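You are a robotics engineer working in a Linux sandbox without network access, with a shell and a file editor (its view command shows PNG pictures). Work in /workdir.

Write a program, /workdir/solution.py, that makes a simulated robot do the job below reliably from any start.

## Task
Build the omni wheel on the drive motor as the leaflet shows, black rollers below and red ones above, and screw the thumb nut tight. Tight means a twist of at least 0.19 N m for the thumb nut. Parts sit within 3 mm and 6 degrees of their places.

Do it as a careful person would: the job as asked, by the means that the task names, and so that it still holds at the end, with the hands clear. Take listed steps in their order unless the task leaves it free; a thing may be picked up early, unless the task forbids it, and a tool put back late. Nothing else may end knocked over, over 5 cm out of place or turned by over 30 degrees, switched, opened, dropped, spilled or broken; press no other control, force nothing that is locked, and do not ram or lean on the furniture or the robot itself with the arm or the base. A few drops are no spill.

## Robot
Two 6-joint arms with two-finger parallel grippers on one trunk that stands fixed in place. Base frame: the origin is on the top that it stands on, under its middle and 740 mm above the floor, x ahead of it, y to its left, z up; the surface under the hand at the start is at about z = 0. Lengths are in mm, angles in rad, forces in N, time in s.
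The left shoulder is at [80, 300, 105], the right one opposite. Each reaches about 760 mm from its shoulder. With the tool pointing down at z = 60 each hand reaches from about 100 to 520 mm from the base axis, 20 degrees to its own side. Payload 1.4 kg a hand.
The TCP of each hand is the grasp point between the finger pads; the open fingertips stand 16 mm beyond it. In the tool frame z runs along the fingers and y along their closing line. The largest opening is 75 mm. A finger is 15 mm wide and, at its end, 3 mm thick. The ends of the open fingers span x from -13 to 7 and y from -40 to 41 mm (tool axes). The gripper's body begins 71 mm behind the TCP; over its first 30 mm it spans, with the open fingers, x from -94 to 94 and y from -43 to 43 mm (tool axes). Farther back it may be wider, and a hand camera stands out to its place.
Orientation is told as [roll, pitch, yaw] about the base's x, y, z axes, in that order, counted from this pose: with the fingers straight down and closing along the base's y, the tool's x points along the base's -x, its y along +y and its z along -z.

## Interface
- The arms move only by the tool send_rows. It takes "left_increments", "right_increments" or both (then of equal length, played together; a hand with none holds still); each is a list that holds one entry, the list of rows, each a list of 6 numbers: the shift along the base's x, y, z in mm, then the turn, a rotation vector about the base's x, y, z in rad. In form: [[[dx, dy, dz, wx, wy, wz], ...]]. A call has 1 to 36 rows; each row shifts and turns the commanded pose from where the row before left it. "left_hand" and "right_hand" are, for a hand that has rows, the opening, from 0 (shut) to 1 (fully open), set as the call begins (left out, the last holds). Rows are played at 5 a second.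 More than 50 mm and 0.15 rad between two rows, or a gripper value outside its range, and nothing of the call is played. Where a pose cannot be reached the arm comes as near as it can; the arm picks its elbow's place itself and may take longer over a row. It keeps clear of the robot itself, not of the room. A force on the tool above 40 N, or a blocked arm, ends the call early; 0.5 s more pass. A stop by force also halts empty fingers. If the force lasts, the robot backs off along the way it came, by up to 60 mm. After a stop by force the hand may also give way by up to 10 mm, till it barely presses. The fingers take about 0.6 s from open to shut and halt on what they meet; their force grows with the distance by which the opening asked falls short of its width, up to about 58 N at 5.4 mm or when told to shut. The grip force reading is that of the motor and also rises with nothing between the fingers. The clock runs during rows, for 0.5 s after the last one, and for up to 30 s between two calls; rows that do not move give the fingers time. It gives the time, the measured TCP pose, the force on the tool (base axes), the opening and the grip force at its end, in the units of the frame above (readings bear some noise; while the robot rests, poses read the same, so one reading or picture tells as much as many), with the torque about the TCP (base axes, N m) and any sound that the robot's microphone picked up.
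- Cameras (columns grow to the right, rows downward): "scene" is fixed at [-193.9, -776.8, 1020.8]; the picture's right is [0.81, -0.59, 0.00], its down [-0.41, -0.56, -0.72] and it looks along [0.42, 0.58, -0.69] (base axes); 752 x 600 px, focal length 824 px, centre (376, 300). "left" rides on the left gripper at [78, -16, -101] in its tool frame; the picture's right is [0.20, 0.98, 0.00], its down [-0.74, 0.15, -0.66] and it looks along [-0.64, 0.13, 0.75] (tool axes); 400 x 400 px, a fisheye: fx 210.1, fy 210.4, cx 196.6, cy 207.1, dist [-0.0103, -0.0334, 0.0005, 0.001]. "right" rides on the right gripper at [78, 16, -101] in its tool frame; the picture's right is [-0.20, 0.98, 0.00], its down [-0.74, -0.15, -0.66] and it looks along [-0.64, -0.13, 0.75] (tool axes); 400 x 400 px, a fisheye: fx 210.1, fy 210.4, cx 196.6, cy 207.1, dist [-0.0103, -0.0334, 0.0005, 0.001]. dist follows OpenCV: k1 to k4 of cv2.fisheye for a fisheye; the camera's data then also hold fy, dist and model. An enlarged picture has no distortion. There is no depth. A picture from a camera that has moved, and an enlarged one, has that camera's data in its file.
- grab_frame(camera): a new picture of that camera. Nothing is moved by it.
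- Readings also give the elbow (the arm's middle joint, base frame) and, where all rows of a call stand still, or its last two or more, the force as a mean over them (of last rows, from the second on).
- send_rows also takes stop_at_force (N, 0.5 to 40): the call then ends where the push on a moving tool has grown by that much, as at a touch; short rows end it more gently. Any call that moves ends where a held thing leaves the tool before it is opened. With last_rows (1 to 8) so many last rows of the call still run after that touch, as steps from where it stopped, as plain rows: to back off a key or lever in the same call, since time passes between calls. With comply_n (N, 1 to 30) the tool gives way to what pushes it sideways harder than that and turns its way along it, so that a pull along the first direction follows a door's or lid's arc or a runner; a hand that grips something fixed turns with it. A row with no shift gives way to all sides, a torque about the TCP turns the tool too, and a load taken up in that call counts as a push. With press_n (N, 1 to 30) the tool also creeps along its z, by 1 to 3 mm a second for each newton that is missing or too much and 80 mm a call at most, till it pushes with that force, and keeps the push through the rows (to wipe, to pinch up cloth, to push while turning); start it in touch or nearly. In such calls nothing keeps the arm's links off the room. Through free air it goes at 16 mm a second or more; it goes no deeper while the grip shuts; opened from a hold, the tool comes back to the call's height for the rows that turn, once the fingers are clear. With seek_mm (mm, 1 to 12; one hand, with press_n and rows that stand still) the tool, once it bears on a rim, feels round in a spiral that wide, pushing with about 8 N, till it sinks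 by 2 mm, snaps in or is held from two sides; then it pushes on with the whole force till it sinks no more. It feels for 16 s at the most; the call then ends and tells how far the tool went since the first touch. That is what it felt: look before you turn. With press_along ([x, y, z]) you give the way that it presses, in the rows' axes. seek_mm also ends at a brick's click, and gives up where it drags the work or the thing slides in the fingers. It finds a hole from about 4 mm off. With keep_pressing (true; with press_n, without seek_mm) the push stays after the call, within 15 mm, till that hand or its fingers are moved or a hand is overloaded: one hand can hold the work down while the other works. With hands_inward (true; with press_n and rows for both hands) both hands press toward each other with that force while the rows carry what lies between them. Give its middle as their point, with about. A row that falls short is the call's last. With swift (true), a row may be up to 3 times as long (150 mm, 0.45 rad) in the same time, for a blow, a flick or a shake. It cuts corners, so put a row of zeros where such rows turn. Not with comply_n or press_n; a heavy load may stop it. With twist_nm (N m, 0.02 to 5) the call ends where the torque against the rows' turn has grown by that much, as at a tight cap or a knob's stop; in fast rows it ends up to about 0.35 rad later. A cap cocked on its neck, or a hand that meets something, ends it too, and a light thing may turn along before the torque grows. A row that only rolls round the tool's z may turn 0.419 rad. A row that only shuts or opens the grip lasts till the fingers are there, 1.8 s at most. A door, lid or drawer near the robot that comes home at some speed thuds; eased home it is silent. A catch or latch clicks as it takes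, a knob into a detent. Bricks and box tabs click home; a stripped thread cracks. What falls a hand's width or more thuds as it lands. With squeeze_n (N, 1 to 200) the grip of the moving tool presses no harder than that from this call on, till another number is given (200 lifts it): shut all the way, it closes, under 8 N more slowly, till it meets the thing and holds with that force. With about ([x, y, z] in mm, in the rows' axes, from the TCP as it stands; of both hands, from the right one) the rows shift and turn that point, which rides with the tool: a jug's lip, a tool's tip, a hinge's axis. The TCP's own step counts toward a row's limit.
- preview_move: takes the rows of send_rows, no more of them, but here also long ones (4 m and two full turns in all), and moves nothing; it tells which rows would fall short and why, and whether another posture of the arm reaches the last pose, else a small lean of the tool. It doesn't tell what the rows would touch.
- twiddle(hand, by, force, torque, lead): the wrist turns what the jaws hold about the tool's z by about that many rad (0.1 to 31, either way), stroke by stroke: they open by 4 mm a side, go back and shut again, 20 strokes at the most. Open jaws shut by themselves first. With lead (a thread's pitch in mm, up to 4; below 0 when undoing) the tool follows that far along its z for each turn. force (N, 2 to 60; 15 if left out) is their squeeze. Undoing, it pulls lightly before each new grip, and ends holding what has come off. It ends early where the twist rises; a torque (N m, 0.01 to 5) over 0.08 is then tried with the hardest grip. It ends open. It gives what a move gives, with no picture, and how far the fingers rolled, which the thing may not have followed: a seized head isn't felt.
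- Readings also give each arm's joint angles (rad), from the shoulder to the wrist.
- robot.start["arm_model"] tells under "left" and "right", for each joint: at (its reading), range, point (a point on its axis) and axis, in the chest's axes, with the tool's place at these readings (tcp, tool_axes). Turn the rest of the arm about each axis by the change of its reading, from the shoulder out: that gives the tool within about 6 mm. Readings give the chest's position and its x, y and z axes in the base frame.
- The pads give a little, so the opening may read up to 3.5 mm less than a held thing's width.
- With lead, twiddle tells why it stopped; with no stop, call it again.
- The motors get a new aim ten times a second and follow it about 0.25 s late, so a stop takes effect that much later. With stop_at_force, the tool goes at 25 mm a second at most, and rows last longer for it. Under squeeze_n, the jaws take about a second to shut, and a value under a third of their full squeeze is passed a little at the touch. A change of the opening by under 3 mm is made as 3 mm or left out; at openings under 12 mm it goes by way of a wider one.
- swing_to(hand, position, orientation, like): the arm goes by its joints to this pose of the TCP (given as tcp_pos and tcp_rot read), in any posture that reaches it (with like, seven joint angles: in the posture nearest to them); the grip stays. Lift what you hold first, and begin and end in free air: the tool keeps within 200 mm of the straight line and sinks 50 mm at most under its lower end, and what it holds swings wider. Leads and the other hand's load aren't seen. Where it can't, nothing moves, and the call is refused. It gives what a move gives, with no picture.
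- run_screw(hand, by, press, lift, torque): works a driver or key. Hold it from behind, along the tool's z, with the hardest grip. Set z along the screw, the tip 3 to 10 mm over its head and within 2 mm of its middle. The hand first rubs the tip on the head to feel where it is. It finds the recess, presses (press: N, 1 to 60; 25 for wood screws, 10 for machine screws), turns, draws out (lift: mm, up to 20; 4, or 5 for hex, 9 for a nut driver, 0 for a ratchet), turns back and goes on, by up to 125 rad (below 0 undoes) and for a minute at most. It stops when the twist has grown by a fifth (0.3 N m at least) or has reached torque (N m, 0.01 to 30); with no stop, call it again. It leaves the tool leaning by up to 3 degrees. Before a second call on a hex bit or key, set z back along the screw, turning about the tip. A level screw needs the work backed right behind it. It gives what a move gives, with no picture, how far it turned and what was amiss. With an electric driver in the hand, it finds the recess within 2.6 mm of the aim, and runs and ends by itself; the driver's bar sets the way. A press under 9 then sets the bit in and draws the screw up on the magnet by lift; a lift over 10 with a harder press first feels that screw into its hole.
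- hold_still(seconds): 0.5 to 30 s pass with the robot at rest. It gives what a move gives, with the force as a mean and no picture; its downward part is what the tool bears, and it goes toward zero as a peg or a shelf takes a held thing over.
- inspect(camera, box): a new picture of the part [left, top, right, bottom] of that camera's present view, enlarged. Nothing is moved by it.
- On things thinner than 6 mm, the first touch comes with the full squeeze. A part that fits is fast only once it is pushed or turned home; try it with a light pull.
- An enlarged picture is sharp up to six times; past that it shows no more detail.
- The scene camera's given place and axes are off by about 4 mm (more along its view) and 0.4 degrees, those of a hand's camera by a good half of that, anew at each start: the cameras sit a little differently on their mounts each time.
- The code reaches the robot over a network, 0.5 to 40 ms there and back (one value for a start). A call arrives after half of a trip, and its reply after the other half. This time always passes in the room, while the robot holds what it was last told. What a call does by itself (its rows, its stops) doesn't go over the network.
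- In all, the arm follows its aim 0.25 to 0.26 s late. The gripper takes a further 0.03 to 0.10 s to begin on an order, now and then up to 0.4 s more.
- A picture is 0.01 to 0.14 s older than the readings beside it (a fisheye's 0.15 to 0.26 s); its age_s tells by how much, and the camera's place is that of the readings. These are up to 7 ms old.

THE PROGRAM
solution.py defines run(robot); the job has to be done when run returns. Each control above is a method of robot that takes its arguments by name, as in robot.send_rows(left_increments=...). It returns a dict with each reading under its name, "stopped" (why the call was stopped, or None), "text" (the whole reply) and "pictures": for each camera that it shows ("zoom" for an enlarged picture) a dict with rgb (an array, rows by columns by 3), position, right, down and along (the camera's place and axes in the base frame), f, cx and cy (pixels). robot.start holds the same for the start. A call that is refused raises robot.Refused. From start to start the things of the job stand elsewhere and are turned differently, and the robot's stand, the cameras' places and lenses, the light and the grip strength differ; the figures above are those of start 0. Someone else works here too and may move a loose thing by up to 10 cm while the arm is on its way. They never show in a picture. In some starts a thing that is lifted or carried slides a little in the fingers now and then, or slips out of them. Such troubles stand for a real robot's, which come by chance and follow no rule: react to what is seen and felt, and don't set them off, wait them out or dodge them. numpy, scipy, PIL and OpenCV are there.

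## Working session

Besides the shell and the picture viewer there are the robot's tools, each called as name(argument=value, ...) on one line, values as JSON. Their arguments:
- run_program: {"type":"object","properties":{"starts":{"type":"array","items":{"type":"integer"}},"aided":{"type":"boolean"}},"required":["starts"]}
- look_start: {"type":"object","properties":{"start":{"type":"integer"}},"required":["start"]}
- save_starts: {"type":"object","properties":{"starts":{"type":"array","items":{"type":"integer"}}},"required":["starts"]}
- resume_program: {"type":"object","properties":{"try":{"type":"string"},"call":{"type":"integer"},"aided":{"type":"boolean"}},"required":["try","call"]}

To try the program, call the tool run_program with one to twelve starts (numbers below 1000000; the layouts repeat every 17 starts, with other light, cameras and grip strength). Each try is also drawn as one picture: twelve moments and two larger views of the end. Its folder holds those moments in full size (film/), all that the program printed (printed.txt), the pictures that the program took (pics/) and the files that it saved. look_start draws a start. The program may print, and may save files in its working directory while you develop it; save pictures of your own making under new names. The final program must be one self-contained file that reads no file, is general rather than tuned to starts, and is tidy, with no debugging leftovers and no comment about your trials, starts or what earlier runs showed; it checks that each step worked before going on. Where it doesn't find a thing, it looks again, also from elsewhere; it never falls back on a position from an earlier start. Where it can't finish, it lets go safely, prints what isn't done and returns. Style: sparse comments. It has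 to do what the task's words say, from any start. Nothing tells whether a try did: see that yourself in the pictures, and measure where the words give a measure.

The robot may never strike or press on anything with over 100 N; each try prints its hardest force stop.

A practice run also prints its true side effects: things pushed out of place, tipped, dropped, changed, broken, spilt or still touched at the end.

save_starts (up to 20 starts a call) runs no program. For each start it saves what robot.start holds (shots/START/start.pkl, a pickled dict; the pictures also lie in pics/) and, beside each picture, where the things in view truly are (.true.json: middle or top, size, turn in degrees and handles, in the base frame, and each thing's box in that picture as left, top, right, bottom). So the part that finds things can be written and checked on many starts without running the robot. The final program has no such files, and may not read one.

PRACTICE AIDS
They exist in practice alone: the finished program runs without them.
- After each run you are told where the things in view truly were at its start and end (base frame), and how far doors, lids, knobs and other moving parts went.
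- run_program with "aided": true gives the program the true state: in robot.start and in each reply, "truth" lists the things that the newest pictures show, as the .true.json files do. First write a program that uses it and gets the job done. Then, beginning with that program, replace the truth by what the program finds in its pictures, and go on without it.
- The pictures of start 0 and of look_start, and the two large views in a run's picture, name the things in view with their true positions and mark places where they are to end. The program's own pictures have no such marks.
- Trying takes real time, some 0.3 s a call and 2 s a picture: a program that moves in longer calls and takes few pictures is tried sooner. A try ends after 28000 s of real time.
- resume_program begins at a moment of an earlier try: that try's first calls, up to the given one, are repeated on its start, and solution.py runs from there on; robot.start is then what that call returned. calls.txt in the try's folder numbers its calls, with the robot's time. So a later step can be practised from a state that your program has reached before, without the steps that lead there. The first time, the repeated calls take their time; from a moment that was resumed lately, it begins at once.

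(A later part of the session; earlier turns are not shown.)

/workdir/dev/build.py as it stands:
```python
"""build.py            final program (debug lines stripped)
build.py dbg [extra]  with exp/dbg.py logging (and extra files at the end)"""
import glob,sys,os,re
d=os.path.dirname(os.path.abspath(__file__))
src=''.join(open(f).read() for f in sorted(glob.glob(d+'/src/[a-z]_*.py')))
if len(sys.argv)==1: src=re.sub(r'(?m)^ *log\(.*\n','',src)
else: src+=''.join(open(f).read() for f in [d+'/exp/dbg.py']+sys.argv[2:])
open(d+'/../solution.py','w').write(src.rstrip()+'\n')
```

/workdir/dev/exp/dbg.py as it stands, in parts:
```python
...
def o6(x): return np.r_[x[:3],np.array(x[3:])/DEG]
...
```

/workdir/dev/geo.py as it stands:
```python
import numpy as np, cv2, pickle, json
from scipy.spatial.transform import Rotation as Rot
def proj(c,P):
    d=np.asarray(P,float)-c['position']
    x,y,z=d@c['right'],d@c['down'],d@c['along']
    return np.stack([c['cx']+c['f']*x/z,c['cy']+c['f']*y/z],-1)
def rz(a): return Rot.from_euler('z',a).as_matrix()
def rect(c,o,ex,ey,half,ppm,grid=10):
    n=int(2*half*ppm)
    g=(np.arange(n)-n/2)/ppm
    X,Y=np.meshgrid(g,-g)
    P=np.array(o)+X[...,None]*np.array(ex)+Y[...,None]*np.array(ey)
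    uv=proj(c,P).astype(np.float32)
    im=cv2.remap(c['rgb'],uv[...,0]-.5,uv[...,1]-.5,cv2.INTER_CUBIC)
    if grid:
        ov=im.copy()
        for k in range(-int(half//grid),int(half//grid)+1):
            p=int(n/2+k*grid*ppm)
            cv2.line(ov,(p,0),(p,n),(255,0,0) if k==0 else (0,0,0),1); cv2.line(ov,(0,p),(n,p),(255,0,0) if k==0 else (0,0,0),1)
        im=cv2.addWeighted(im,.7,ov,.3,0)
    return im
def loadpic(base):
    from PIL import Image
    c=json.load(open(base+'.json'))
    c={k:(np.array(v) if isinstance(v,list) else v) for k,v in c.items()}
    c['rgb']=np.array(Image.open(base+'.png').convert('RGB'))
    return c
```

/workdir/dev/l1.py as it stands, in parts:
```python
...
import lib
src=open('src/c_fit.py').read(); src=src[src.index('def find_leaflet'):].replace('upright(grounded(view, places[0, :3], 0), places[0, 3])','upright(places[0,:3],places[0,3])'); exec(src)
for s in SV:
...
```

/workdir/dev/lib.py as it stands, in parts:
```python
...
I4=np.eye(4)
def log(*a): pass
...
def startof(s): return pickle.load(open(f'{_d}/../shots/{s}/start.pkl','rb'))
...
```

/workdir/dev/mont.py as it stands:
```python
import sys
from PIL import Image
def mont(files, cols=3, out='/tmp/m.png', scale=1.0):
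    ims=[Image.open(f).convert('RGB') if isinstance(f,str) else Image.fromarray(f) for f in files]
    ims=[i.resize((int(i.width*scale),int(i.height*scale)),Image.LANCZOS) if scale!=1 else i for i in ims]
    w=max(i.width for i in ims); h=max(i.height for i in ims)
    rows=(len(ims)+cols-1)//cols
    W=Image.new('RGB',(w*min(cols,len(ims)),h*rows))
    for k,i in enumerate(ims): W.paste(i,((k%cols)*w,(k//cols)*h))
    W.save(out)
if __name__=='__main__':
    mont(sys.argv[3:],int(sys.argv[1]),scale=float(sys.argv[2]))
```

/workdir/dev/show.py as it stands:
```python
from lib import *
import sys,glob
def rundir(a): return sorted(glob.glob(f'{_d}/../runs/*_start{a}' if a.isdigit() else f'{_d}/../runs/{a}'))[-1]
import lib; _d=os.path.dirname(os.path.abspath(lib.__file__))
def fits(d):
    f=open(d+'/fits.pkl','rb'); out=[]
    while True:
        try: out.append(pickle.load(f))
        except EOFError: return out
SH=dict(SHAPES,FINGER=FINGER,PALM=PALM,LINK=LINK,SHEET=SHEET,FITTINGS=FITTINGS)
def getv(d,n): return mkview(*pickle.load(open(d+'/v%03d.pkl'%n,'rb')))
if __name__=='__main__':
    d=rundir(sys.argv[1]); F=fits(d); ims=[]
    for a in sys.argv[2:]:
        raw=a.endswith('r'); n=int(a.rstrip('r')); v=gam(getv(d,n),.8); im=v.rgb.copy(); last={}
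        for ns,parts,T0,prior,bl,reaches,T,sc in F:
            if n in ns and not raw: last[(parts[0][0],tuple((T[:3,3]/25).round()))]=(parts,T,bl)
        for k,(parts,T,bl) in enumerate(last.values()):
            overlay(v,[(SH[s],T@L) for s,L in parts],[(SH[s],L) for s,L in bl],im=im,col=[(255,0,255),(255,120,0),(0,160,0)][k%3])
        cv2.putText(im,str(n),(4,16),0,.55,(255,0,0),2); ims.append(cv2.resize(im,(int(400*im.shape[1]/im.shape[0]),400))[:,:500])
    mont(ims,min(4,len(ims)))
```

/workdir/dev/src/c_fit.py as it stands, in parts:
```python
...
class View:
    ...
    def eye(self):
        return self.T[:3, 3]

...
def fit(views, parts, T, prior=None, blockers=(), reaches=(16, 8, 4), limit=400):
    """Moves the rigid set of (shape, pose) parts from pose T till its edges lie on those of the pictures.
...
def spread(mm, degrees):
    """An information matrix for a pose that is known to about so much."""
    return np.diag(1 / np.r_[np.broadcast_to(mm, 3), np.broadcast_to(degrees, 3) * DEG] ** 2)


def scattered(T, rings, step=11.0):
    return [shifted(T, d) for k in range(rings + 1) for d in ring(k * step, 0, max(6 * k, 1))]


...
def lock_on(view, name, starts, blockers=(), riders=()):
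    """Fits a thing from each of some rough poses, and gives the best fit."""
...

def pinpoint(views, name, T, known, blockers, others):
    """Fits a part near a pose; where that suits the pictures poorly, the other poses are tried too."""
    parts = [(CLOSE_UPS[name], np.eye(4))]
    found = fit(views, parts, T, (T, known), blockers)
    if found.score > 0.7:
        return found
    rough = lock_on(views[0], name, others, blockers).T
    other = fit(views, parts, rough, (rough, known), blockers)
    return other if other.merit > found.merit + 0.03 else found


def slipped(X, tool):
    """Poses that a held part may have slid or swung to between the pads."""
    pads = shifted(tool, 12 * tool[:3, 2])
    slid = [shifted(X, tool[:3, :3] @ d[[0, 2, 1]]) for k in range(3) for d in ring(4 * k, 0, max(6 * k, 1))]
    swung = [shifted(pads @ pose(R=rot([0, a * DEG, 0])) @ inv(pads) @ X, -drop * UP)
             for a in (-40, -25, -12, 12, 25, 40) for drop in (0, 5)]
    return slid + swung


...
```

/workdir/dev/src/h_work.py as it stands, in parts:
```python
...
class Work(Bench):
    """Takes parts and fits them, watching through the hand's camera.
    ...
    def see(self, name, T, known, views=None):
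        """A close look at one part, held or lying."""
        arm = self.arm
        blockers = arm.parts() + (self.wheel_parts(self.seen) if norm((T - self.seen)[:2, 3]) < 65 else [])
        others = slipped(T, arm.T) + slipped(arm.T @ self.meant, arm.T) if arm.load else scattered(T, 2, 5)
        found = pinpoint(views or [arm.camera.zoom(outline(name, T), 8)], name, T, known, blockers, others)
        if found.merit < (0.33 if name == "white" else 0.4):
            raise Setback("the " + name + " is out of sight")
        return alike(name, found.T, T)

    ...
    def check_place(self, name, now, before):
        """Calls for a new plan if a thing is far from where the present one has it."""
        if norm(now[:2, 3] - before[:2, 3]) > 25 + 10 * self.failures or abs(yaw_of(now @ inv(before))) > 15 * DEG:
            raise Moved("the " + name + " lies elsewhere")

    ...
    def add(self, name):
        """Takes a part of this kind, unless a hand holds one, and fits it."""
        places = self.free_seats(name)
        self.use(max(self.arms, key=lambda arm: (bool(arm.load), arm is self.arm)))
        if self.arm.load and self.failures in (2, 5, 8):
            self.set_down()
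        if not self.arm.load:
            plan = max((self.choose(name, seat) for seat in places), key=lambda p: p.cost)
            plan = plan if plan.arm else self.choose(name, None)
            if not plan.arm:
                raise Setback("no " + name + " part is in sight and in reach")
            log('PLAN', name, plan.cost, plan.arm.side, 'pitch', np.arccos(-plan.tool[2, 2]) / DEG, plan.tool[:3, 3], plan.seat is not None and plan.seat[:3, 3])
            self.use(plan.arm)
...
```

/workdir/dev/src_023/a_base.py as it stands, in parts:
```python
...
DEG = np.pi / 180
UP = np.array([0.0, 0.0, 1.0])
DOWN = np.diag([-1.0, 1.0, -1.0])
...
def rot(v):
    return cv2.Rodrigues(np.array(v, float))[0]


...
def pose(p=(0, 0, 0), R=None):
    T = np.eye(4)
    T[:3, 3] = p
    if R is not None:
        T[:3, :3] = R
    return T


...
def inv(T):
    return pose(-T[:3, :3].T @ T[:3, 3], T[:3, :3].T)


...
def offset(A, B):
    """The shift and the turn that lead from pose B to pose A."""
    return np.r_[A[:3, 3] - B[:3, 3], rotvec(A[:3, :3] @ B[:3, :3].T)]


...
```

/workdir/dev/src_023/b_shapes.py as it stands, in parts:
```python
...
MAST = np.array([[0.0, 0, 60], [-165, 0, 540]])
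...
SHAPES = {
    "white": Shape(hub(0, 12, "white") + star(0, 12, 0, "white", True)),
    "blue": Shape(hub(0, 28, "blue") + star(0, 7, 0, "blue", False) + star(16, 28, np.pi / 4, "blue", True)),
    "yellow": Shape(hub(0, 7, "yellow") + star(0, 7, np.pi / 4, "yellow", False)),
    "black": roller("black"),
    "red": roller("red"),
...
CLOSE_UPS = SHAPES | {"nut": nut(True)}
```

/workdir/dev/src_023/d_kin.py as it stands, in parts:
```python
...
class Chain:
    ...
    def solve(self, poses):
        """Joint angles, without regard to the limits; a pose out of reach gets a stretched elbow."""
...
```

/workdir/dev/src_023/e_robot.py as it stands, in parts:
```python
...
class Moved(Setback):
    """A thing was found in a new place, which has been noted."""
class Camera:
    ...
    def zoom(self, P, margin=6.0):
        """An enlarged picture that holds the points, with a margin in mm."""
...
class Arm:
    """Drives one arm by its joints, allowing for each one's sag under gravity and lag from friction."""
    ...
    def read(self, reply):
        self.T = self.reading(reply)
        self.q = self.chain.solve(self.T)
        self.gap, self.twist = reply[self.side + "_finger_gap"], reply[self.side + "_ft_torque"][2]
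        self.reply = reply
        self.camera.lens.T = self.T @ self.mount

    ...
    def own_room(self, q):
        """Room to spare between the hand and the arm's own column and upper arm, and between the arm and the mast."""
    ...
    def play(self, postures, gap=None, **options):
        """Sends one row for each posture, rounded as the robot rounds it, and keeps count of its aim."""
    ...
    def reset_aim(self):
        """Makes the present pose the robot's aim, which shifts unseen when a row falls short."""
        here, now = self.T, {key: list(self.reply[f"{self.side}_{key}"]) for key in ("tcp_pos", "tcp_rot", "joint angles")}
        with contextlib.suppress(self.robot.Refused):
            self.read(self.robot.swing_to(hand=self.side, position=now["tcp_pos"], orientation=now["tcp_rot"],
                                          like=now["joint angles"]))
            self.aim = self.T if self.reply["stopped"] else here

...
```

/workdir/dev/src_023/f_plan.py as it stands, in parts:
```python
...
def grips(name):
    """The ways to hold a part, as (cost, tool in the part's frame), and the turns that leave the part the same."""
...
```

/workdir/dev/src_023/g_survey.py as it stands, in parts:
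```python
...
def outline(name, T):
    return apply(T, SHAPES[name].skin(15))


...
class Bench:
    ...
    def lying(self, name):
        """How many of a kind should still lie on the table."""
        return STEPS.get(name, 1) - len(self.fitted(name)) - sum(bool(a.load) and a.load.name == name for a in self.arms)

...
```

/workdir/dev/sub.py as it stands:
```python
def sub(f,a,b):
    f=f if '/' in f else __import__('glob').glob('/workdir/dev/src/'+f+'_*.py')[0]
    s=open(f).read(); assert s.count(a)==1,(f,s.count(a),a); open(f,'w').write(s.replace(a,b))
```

```bash
cd /workdir/dev; cat > e1.py <<'EOF'
from sub import sub
s=open('src/c_fit.py').read(); a=s.index('def pinpoint'); b=s.index('def slipped'); open('src/c_fit.py','w').write(s[:a]+s[b:])
sub('h','''        """A close look at one part, held or lying."""
        arm = self.arm
''','''        """A close look at one part; where its model suits the picture poorly, other poses are tried too."""
        arm, views = self.arm, views or [self.arm.camera.zoom(outline(name, T), 8)]
        parts = [((CLOSE_UPS if arm.load else SHAPES)[name], np.eye(4))]
''')
sub('h','''        others = slipped(T, arm.T) + slipped(arm.T @ self.meant, arm.T) if arm.load else scattered(T, 2, 5)
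        found = pinpoint(views or [arm.camera.zoom(outline(name, T), 8)], name, T, known, blockers, others)
''','''        found = fit(views, parts, T, (T, known), blockers)
        if found.score < 0.7:
            starts = slipped(T, arm.T) + slipped(arm.T @ self.meant, arm.T) if arm.load else scattered(T, 2, 5)
            rough = lock_on(views[0], name, starts, blockers).T
            other = fit(views, parts, rough, (rough, known), blockers)
            found = other if other.merit > found.merit + 0.03 else found
''')
sub('h','self.failures in (2, 5, 8)','self.failures > 2')
EOF
python3 e1.py; sed -n 307,336p ../runs/023_start105/log.txt | cut -c1-210; sed -n 678,712p ../runs/023_start105/log.txt | grep -v "fit " | cut -c1-210; grep -n "meet the robot\|near the robot" ../runs/02[123]_start*/log.txt | cut -c1-60 | awk -F: '{print $1}' | uniq -c
```

```text
PLAN black 2.39 right pitch 10.00 [-3.7  0.   9.5] [ -0.4 -46.   88.5]
  mv right 32 0.00 41 [115.0, -524.1, 2347.2, 1435.3, 1414.4, -1749.4] [-670.6, 28.0, 435.3, -56.1, 12.3, -643.6] [-3.1, 10.6, -9.7, 3.4, -0.5, 0.6] [0.0, 0.8, 5.4, 0.1, 0.1, 0.2] [7.4, 12.7, 15.3, 15.2, 12.3, 
  fit [101] rack s 0.86 n 571 d [-0. -0.  0. -0.  0.  0.]
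  fit [101] rack s 0.86 n 570 d [-0.  0. -0.  0.  0.  0.]
spot rack 0.86 570 [-1.4  1.7  2.6  1.  -2.4 -0.1]
  fit [102] black s 0.85 n 185 d [-0.2  0.1  0.6  0.4 -0.8  0.1]
pick 20 [ -4.1   1.6 -36.2   1.2  -2.6   0.3]
  mv right 15.00 0.00 None [106.0, -573.4, 2504.8, 1286.3, 1398.6, -1760.9] [-3.1, -28.6, 83.0, -76.9, -7.7, -6.1] [2.4, -9.4, 3.0, 0.0, 0.0, 0.9] [0.0, 5.1, 1.5, 1.4, -0.1, 0.3] [6.5, 10.5, 17.2, 15.9, 12.4, 1
  fit [103] black s 0.81 n 185 d [-1.  -0.4  0.7 -0.1 -0.1 -0. ]
pick 0 [ -0.6  -0.6 -19.5  -0.1   0.3  -0.1]
SHORT ["right hand out of reach, approached as far as the arm can: row 1 (row 1: the arm would meet the robot's body; short by 7.0 mm and 0.0 rad)"]
  mv right 15.00 0.00 None [106.9, -563.2, 2578.2, 1202.2, 1400.5, -1759.7] [-1.5, 19.6, 70.3, -84.2, 1.9, 0.4] [1.9, -12.2, -62.4, 73.5, -1.1, 1.2] [0.0, 1.3, 2.7, 1.4, -0.1, 0.4] [7.2, 8.7, 16.6, 15.9, 12.4, 
  fit [104] black s 0.83 n 185 d [-0.  -0.1  0.3  0.  -0.2 -0. ]
pick 0 [ -0.7  -0.5 -16.5  -0.1   0.   -0. ]
SHORT ["right hand out of reach, approached as far as the arm can: row 1 (row 1: the arm would meet the robot's body; short by 12.0 mm and 0.017 rad)"]
  mv right 15.00 0.00 None [106.9, -563.9, 2577.2, 1203.7, 1400.9, -1759.6] [-1.8, 11.5, 61.5, -72.0, 1.5, -1.1] [6.7, -11.6, -59.3, 71.2, -0.4, 3.8] [0.0, -3.5, -5.3, 9.4, -0.3, 0.4] [7.5, 11.1, 20.6, 19.9, 12
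  fit [105] black s 0.81 n 185 d [ 0.2  0.2 -0.   0.  -0.1  0.1]
pick 0 [  0.   -0.6 -16.    0.   -0.1  -0.1]
SHORT ["right hand out of reach, approached as far as the arm can: row 1 (row 1: the arm would meet the robot's body; short by 17.0 mm and 0.017 rad)"]
  mv right 15.00 0.00 None [108.4, -562.9, 2577.0, 1202.9, 1400.8, -1759.5] [-5.3, 12.7, 59.0, -72.0, 0.3, -3.7] [3.4, -12.5, -58.8, 72.3, -2.1, 1.6] [0.0, -8.2, -13.3, 17.4, -0.4, 0.8] [9.2, 13.4, 24.6, 23.9, 
  fit [106] black s 0.81 n 185 d [-0.1  0.2 -0.2  0.  -0.1  0. ]
pick 0 [  0.   -0.6 -16.1  -0.1  -0.1  -0.1]
SHORT ["right hand out of reach, approached as far as the arm can: row 1 (row 1: the arm would meet the robot's body; short by 20.0 mm and 0.017 rad)"]
  mv right 15.00 0.00 None [109.6, -563.2, 2577.7, 1202.3, 1400.6, -1758.6] [-2.2, 12.2, 59.6, -72.9, 1.9, -0.7] [0.5, -12.7, -59.4, 73.1, -1.9, 1.0] [0.0, -13.2, -21.3, 25.4, -0.5, 1.0] [10.2, 15.9, 28.6, 27.9
  fit [107] black s 0.80 n 185 d [ 0.  -0.   0.  -0.   0.1 -0. ]
pick 0 [  0.1  -0.4 -16.1  -0.1  -0.1   0. ]
SHORT ["right hand out of reach, approached as far as the arm can: row 1 (row 1: the arm would meet the robot's body; short by 26.0 mm and 0.035 rad)"]
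  mv right 15.00 0.00 None [108.8, -563.1, 2577.6, 1202.5, 1400.3, -1758.8] [-1.3, 12.8, 59.2, -72.9, 1.7, -1.3] [3.1, -12.8, -59.2, 73.0, -1.7, 1.1] [0.0, -18.2, -29.3, 30.0, -0.9, 1.1] [10.3, 18.5, 32.6, 31.9
  fit [108] black s 0.82 n 185 d [-0.   0.   0.1 -0.  -0.1  0. ]
SETBACK the hand does not get to the black
PLAN black 3.49 right pitch 30.00 [-6.7  0.   7.7] [ -0.4 -46.   88.5]
  mv right 32 0.00 41 [448.2, -361.0, 2302.0, 1464.3, 2058.5, 1754.5] [-177.9, 306.3, -49.1, -43.0, -112.7, -228.0] [-4.9, 10.8, 2.7, -30.1, -1.3, -23.7] [0.0, -10.3, -21.9, 22.3, -10.1, 4.9] [14.0, 30.0, 36.0,
spot rack 0.77 576 [-15.1  -6.3  -0.1   1.4  -0.8   0.4]
pick 20 [-20.5  -9.6 -32.8   0.8  -0.8  -0.1]
SHORT ["right hand out of reach, approached as far as the arm can: row 4 (row 4: the arm would meet the robot's body; short by 8.0 mm and 0.0 rad)"]
  mv right 15.00 0.00 None [435.4, -444.4, 2487.5, 1323.8, 2051.9, 1722.2] [-4.4, -46.8, 90.4, -54.6, -2.6, -4.6] [-6.5, 4.6, 2.1, -7.6, -6.0, -24.0] [0.0, -6.0, -20.9, 14.3, -10.4, 1.9] [12.5, 27.8, 36.0, 32.0
pick 0 [  0.1  -1.2 -17.6  -0.1  -0.7  -1.1]
SHORT ["right hand out of reach, approached as far as the arm can: row 1 (row 1: the arm would meet the robot's body; short by 14.0 mm and 0.035 rad)"]
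  mv right 15.00 0.00 None [425.6, -423.1, 2552.8, 1234.6, 2049.8, 1717.2] [-3.2, 16.8, 63.2, -81.6, 3.9, 19.0] [4.2, -9.6, -41.3, 67.2, -2.4, -18.0] [0.0, -4.2, -20.0, 11.3, -11.9, -1.1] [10.6, 28.7, 35.6, 30.
pick 0 [  2.7   0.3 -13.7   0.3  -1.4  -1.3]
SHORT ["right hand out of reach, approached as far as the arm can: row 1 (row 1: the arm would meet the robot's body; short by 12.0 mm and 0.052 rad)"]
  mv right 15.00 0.00 None [423.6, -422.4, 2558.8, 1228.5, 2048.0, 1718.6] [-6.1, 10.3, 47.4, -73.4, 0.6, 19.4] [4.3, -11.7, -46.8, 67.4, -1.8, -22.8] [0.0, -8.0, -28.0, 19.3, -12.5, -3.8] [11.8, 30.7, 36.0, 34
pick 0 [  2.    0.3 -11.8   0.2  -1.1  -1.3]
SHORT ["right hand out of reach, approached as far as the arm can: row 1 (row 1: the arm would meet the robot's body; short by 23.0 mm and 0.052 rad)"]
  mv right 15.00 0.00 None [424.8, -423.5, 2552.5, 1235.3, 2047.1, 1717.9] [-3.1, 10.7, 40.6, -60.7, 0.9, 22.1] [3.1, -8.7, -41.3, 61.6, -1.2, -21.0] [0.0, -12.7, -30.0, 27.3, -12.6, -6.8] [13.1, 33.0, 36.0, 36
pick 0 [  2.1   0.3 -11.8   0.2  -1.2  -1.2]
  mv right 15.00 0.00 None [425.2, -423.3, 2552.3, 1235.4, 2047.1, 1718.1] [-2.8, 8.9, 41.0, -61.4, 1.1, 21.2] [-4.8, 18.1, 8.1, 14.3, 2.6, 1.1] [0.0, -16.2, -30.0, 30.0, -12.8, -9.8] [14.0, 34.8, 36.0, 36.0, 2
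pick 0 [ 6.5  3.1  1.7  1.1 -2.   0.3]
  mv right 15.00 0.00 None [419.9, -424.7, 2554.6, 1231.7, 2048.7, 1711.9] [-0.5, -19.5, -5.8, -18.0, -1.0, -7.4] [4.0, -13.9, 12.0, -30.0, 0.5, 0.9] [0.0, -9.0, -26.7, 30.0, -12.4, -9.7] [12.6, 31.1, 34.4, 36.
gap 25.90 19.20
  mv right 15.00 0.00 None [425.5, -482.7, 2433.7, 1390.3, 2051.7, 1718.4] [0.0, -17.6, -71.7, 89.2, 0.0, 0.0] [2.4, 3.2, 13.3, -8.3, -0.2, 4.3] [0.0, -14.5, -21.9, 22.0, -12.3, -9.5] [12.6, 28.4, 36.0, 32.0, 2
held [-0.2 -0.2 -3.8  1.4 -0.1  0. ] 25.90
  mv right 22 0.00 None [384.8, -606.3, 2240.5, 585.4, 1355.1, 197.0] [327.5, 226.3, 377.8, -678.9, 254.5, 219.8] [-8.0, 26.4, 34.3, -22.1, 17.2, 20.6] [0.0, -13.3, -16.6, 18.7, -12.3, -9.5] [12.6, 29.0, 36.0, 
     45 ../runs/023_start105/log.txt
```

```bash
cd /workdir/dev; cat > e1.py <<'EOF'
from sub import sub
sub('e','''        foot, room = self.chain.foot[None], []
        for P, a, b, least in ((hand, foot, foot + 105 * UP, 78), (hand, joints[:, 0], joints[:, 1], 60),
                               (links, MAST[:1], MAST[1:], 85)):
''','''        palm, foot, room = (T @ [-44, 0, -70, 1])[:, None, :3], self.chain.foot[None], []
        for P, a, b, least in ((hand, foot, foot + 105 * UP, 78), (hand, joints[:, 0], joints[:, 1], 60),
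                               (palm, joints[:, 0], joints[:, 1], 109), (links, MAST[:1], MAST[1:], 85)):
''')
sub('e','''        """Sends one row for each posture, rounded as the robot rounds it, and keeps count of its aim."""
        chain = self.chain
''','''        """Sends one row for each posture, keeping count of the robot's aim; tells whether all were in reach."""
        chain, reached = self.chain, True
''')
sub('e','''                self.reset_aim()

''','''                reached = False
                self.reset_aim()
        return reached

''')
sub('e','''        self.play(postures + [postures[-1]] * 2 + [b] * 2, gap, **options)
''','''        reached = self.play(postures + [postures[-1]] * 2 + [b] * 2, gap, **options)
''')
sub('e','if not extra and gap != 0:','if reached and not extra and gap != 0:')
sub('h','''        return sorted(((c + (arm is not self.arm) + self.rng.uniform(0, 2 * self.failures), arm, tool)
                       for c, tool in grips(name)[0] for arm in self.arms), key=lambda option: option[0])
''','''        shake = functools.partial(self.rng.uniform, 0, 2 * self.failures)
        arms = [((arm is not self.arm) + shake() / 2, arm) for arm in self.arms]
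        return sorted(((c + more + shake(), arm, tool) for c, tool in grips(name)[0] for more, arm in arms),
                      key=lambda option: option[0])
''')
sub('h','''        self.check_place(name, X, before)
''','''        self.check_place(name, X, before)
        if arm.own_room(arm.chain.solve(np.array([X @ plan.turn @ plan.tool])))[0] < -self.failures:
            raise Moved("the " + name + " lies too near the arm for this hold")
''')
EOF
python3 e1.py; cat > t2.py <<'EOF'
from lib import *
import re,ast
class R: Refused=KeyError
r=R(); r.start=startof(3); a=Arm(r,'right')
L=open('../runs/023_start105/log.txt').read().splitlines()
out=[]
for i,l in enumerate(L):
    if l.startswith('  mv right') and L[i-1].startswith('SHORT') and 'body' in L[i-1]:
        v=[np.array(ast.literal_eval(x))/1e3 for x in re.findall(r'\[[^\]]*\]',l)]
        out.append(a.own_room(np.array([v[0],v[0]+v[2]])).round(0))
print(np.array(out).T)
# reached postures in all runs
lo=[]
for d in sorted(glob.glob('../runs/02[123]_start*')):
    L=open(d+'/log.txt').read().splitlines(); m=99
    for side in ('left','right'):
        a=Arm(r,side)
        Q=[np.array(ast.literal_eval(re.findall(r'\[[^\]]*\]',l)[0]))/1e3 for i,l in enumerate(L) if l.startswith('  mv '+side) and not L[i-1].startswith('SHORT')]
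        if Q: m=min(m,a.own_room(np.array(Q)).min())
    lo.append('%s:%.0f'%(d.split('start')[1],m))
print(*lo)
EOF
python3 t2.py; export OMP_NUM_THREADS=1 OPENBLAS_NUM_THREADS=1; (python3 p3.py 0 1 2 3 4 5 6 7 8 > /tmp/a.txt 2>&1 & python3 p3.py 9 10 11 12 13 14 15 16 > /tmp/b.txt 2>&1; wait); cat /tmp/a.txt /tmp/b.txt
```

```text
[[-14. -14. -14. -14. -14.   1. -18. -20. -20. -20. -20. -20. -16. -20. -20. -20. -20. -20.  10. -16. -20. -20. -20. -20. -20.   7. -16. -19. -20. -20. -20.
  -20.  10.  -3.  -3.  -4.  -3.]
 [-12. -12. -12. -12. -12.   0. -10. -10. -10. -11. -11. -11. -10. -11. -11. -11. -11. -11.   7. -12. -12. -12. -12. -12. -12.   6. -11. -12. -12. -12. -12.
  -12.   9.  -4.  -7.  -6.  -6.]]
54:99 55:99 56:99 57:99 59:99 60:99 61:99 62:99 63:99 64:99 65:99 66:99 100:55 66:55 68:55 69:-3 70:17 72:54 75:30 77:51 78:53 83:55 84:51 95:44 101:47 102:55 103:55 104:17 105:-11 106:44 107:36 108:45 109:31 110:37 111:50 112:53
0 whL20/0 blR10/1 blR10/0 blR10/0 blR15/0 blL20/1 reR15/2 reR10/0 reR10/0 reR10/0 yeL20/1 nuL25/1 22s
1 whL15/1 blL5/1 blR10/1 blR10/0 blR10/0 blL15/1 reL25/1 reR15/1 reR10/0 reR10/0 yeL15/1 nuL20/0 23s
2 whL15/0 blL10/0 blL5/0 blL25/1 blR10/1 blL15/1 reL15/1 reL20/1 reL5/1 reL25/1 yeL15/0 nuL5/6 18s
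3 whL25/0 blR10/1 blR10/0 blR15/0 blL40/4 blL30/1 reR10/1 reR10/0 reR5/1 reR25/1 yeR25/0 nuR15/0 25s
4 whL15/0 blR15/2 blR10/0 blR10/0 blR10/0 blL20/1 reR15/2 reR15/0 reR10/0 reR10/0 yeR15/0 nuR20/0 20s
5 whR20/1 blR15/0 blR10/0 blR10/0 blR20/0 blL35/3 reR15/2 reR10/0 reR10/0 reR20/0 yeR35/2 nuR20/0 16s
6 whL15/0 blL10/1 blL25/1 blL30/2 blR20/1 blL15/1 reR15/1 reL25/2 reR25/2 reR25/1 yeL15/1 nuL30/1 21s
7 whL15/0 blL10/0 blL35/2 blR15/1 blR10/0 blL15/1 reL10/1 reL25/1 reR25/2 reR10/0 yeL15/1 nuL15/0 21s
8 whL25/1 blR10/1 blR10/0 blR10/0 blR10/0 blL30/2 reR15/1 reR10/0 reR10/0 reR10/0 yeL30/2 nuR15/1 20s
9 whL20/0 blL30/1 blR15/1 blR10/0 blR10/0 blL20/1 reL30/2 reR20/1 reR15/0 reR10/0 yeL15/1 nuL25/5 24s
10 whL35/2 blL35/4 blR25/2 blL15/1 blL15/0 blL50/11 reR45/4 reL25/2 reL25/1 reL5/0 yeR50/10 nuR45/5 23s
11 whL15/0 blL20/1 blL30/2 blR10/1 blR20/0 blL20/1 reL30/1 reR15/1 reR15/0 reR25/1 yeL15/1 nuL25/1 21s
12 whL15/0 blL45/4 blR10/1 blR10/0 blR10/0 blL20/1 reR15/2 reR15/0 reR10/0 reR10/0 yeL20/1 nuL25/1 23s
13 whL15/3 blR10/1 blR10/0 blR10/0 blR20/1 blL20/1 reR10/1 reR10/0 reR10/0 reR15/0 yeL15/1 nuL30/1 16s
14 whL20/0 blR10/1 blR10/0 blR10/0 blR20/0 blL25/2 reR15/1 reR10/0 reR10/0 reR10/0 yeL20/1 nuL30/2 21s
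15 whL30/1 blL20/11 blR25/2 blR20/0 blR10/0 blL40/4 reL45/8 reR40/4 reR15/0 reR15/0 yeL35/3 nuL40/3 26s
16 whL15/0 blL15/1 blL35/2 blR15/1 blR10/0 blL20/1 reL35/2 reR30/2 reR15/0 reR10/0 yeL15/1 nuR30/2 24s
```

```bash
cd /workdir/dev; export OMP_NUM_THREADS=1 OPENBLAS_NUM_THREADS=1; (python3 mock.py 3 > /tmp/a.txt 2>&1 & python3 mock.py 15 > /tmp/b.txt 2>&1; wait); cat /tmp/a.txt /tmp/b.txt; cat > t2.py <<'EOF'
from show import *
d=rundir('023_start112'); n=0; bad=0
w=Work.__new__(Work)
class A: pass
for ns,parts,T0,prior,bl,reaches,T,sc in fits(d):
    if tuple(reaches)==(10,5,3) and len(parts)==1 and parts[0][0]=='black' and sc<.65 and ns[0]%9==0:
        views=[getv(d,k) for k in ns]; B=[(SH[s],L) for s,L in bl]; tool=bl[2][1]
        a=A(); a.load=True; a.T=tool; a.parts=lambda: B; w.arm=a; w.seen=pose([9999,0,0])
        w.meant=inv(pose([-6,0,8.2],rot([0,-25*DEG,0])@DOWN))
        t=time.process_time(); X=w.see('black',T0,spread(2,3),views)
        f=fit(views,[(SHAPES['black'],I4)],X,(X,spread(2,3)),B)
        print(ns[0],'%.2f>%.2f'%(sc,f.score),o6(offset(inv(tool)@X,w.meant)).round(0),'%.1fs'%(time.process_time()-t))
EOF
python3 t2.py
```

```text
The wheel is built and the nut is tight.
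3 {'rows': 296, 't': 669.1999999999982, 'swing': 30, 'pic': 231}
The wheel is built and the nut is tight.
15 {'rows': 282, 't': 639.9999999999987, 'swing': 31, 'pic': 231}
90 0.44>0.77 [ 1. -1.  3.  0. -4. -0.] 1.5s
99 0.51>0.80 [ 2. -0.  3.  0. -4. -0.] 1.6s
126 0.51>0.80 [ 1. -0.  3. -0. -4.  0.] 1.6s
144 0.51>0.80 [ 1. -0.  3. -0. -4. -0.] 1.5s
162 0.57>0.79 [ 1. -1.  3. -0. -4.  0.] 1.5s
207 0.49>0.79 [ 1. -1.  2.  1. -4. -0.] 1.5s
243 0.54>0.81 [ 1. -1.  2.  1. -4. -0.] 1.5s
261 0.58>0.82 [ 2. -1.  3.  1. -7. -0.] 1.5s
270 0.59>0.82 [ 1. -0.  3.  1. -7. -0.] 1.5s
279 0.55>0.82 [ 2. -1.  3.  1. -7. -0.] 1.5s
333 0.52>0.81 [ 1. -0.  3.  1. -6. -0.] 1.5s
342 0.54>0.81 [ 2. -1.  3.  1. -6. -0.] 1.5s
351 0.52>0.81 [ 2. -1.  3.  1. -6. -0.] 1.4s
360 0.50>0.81 [ 1. -1.  3.  1. -5. -0.] 1.5s
387 0.53>0.81 [ 2. -1.  3.  1. -5. -0.] 1.6s
396 0.51>0.80 [ 2. -1.  3.  1. -5. -0.] 1.5s
414 0.52>0.77 [ 2. -0.  3.  1. -5. -0.] 1.5s
423 0.50>0.80 [ 2. -1.  3.  1. -5. -0.] 1.5s
432 0.52>0.80 [ 2. -1.  3.  1. -5. -0.] 1.5s
441 0.49>0.78 [ 1. -1.  3.  1. -5. -0.] 1.5s
450 0.52>0.79 [ 2. -1.  3.  1. -5. -0.] 1.6s
477 0.51>0.77 [ 2. -1.  3.  1. -5. -0.] 1.5s
486 0.53>0.78 [ 2. -1.  3.  1. -5. -0.] 1.5s
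495 0.50>0.79 [ 2. -1.  3.  1. -5. -0.] 1.5s
504 0.49>0.76 [ 2. -1.  3.  1. -5. -0.] 1.5s
558 0.52>0.80 [ 2. -1.  4.  1. -4. -0.] 1.5s
567 0.50>0.77 [ 2. -1.  3.  1. -4. -0.] 1.5s
594 0.51>0.79 [ 2. -0.  3.  1. -4. -0.] 1.5s
630 0.52>0.80 [ 2. -1.  3.  1. -4. -0.] 1.5s
639 0.50>0.79 [ 2. -0.  3.  1. -4. -0.] 1.5s
666 0.52>0.77 [ 2. -1.  3.  1. -3. -0.] 1.5s
684 0.50>0.77 [ 2. -1.  3.  1. -3. -0.] 1.5s
693 0.52>0.81 [ 2. -1.  3.  1. -3. -0.] 1.5s
702 0.52>0.79 [ 2. -1.  3.  1. -3. -0.] 1.5s
711 0.48>0.79 [ 2. -1.  3.  1. -3. -0.] 1.4s
720 0.50>0.81 [ 2. -1.  3.  0. -3. -0.] 1.5s
738 0.52>0.77 [ 2. -0.  3.  1. -3. -0.] 1.5s
```

```bash
cd /workdir/dev; python3 build.py dbg; python3 -c "import ast;ast.parse(open('../solution.py').read())"
```

```text
(no output)
```

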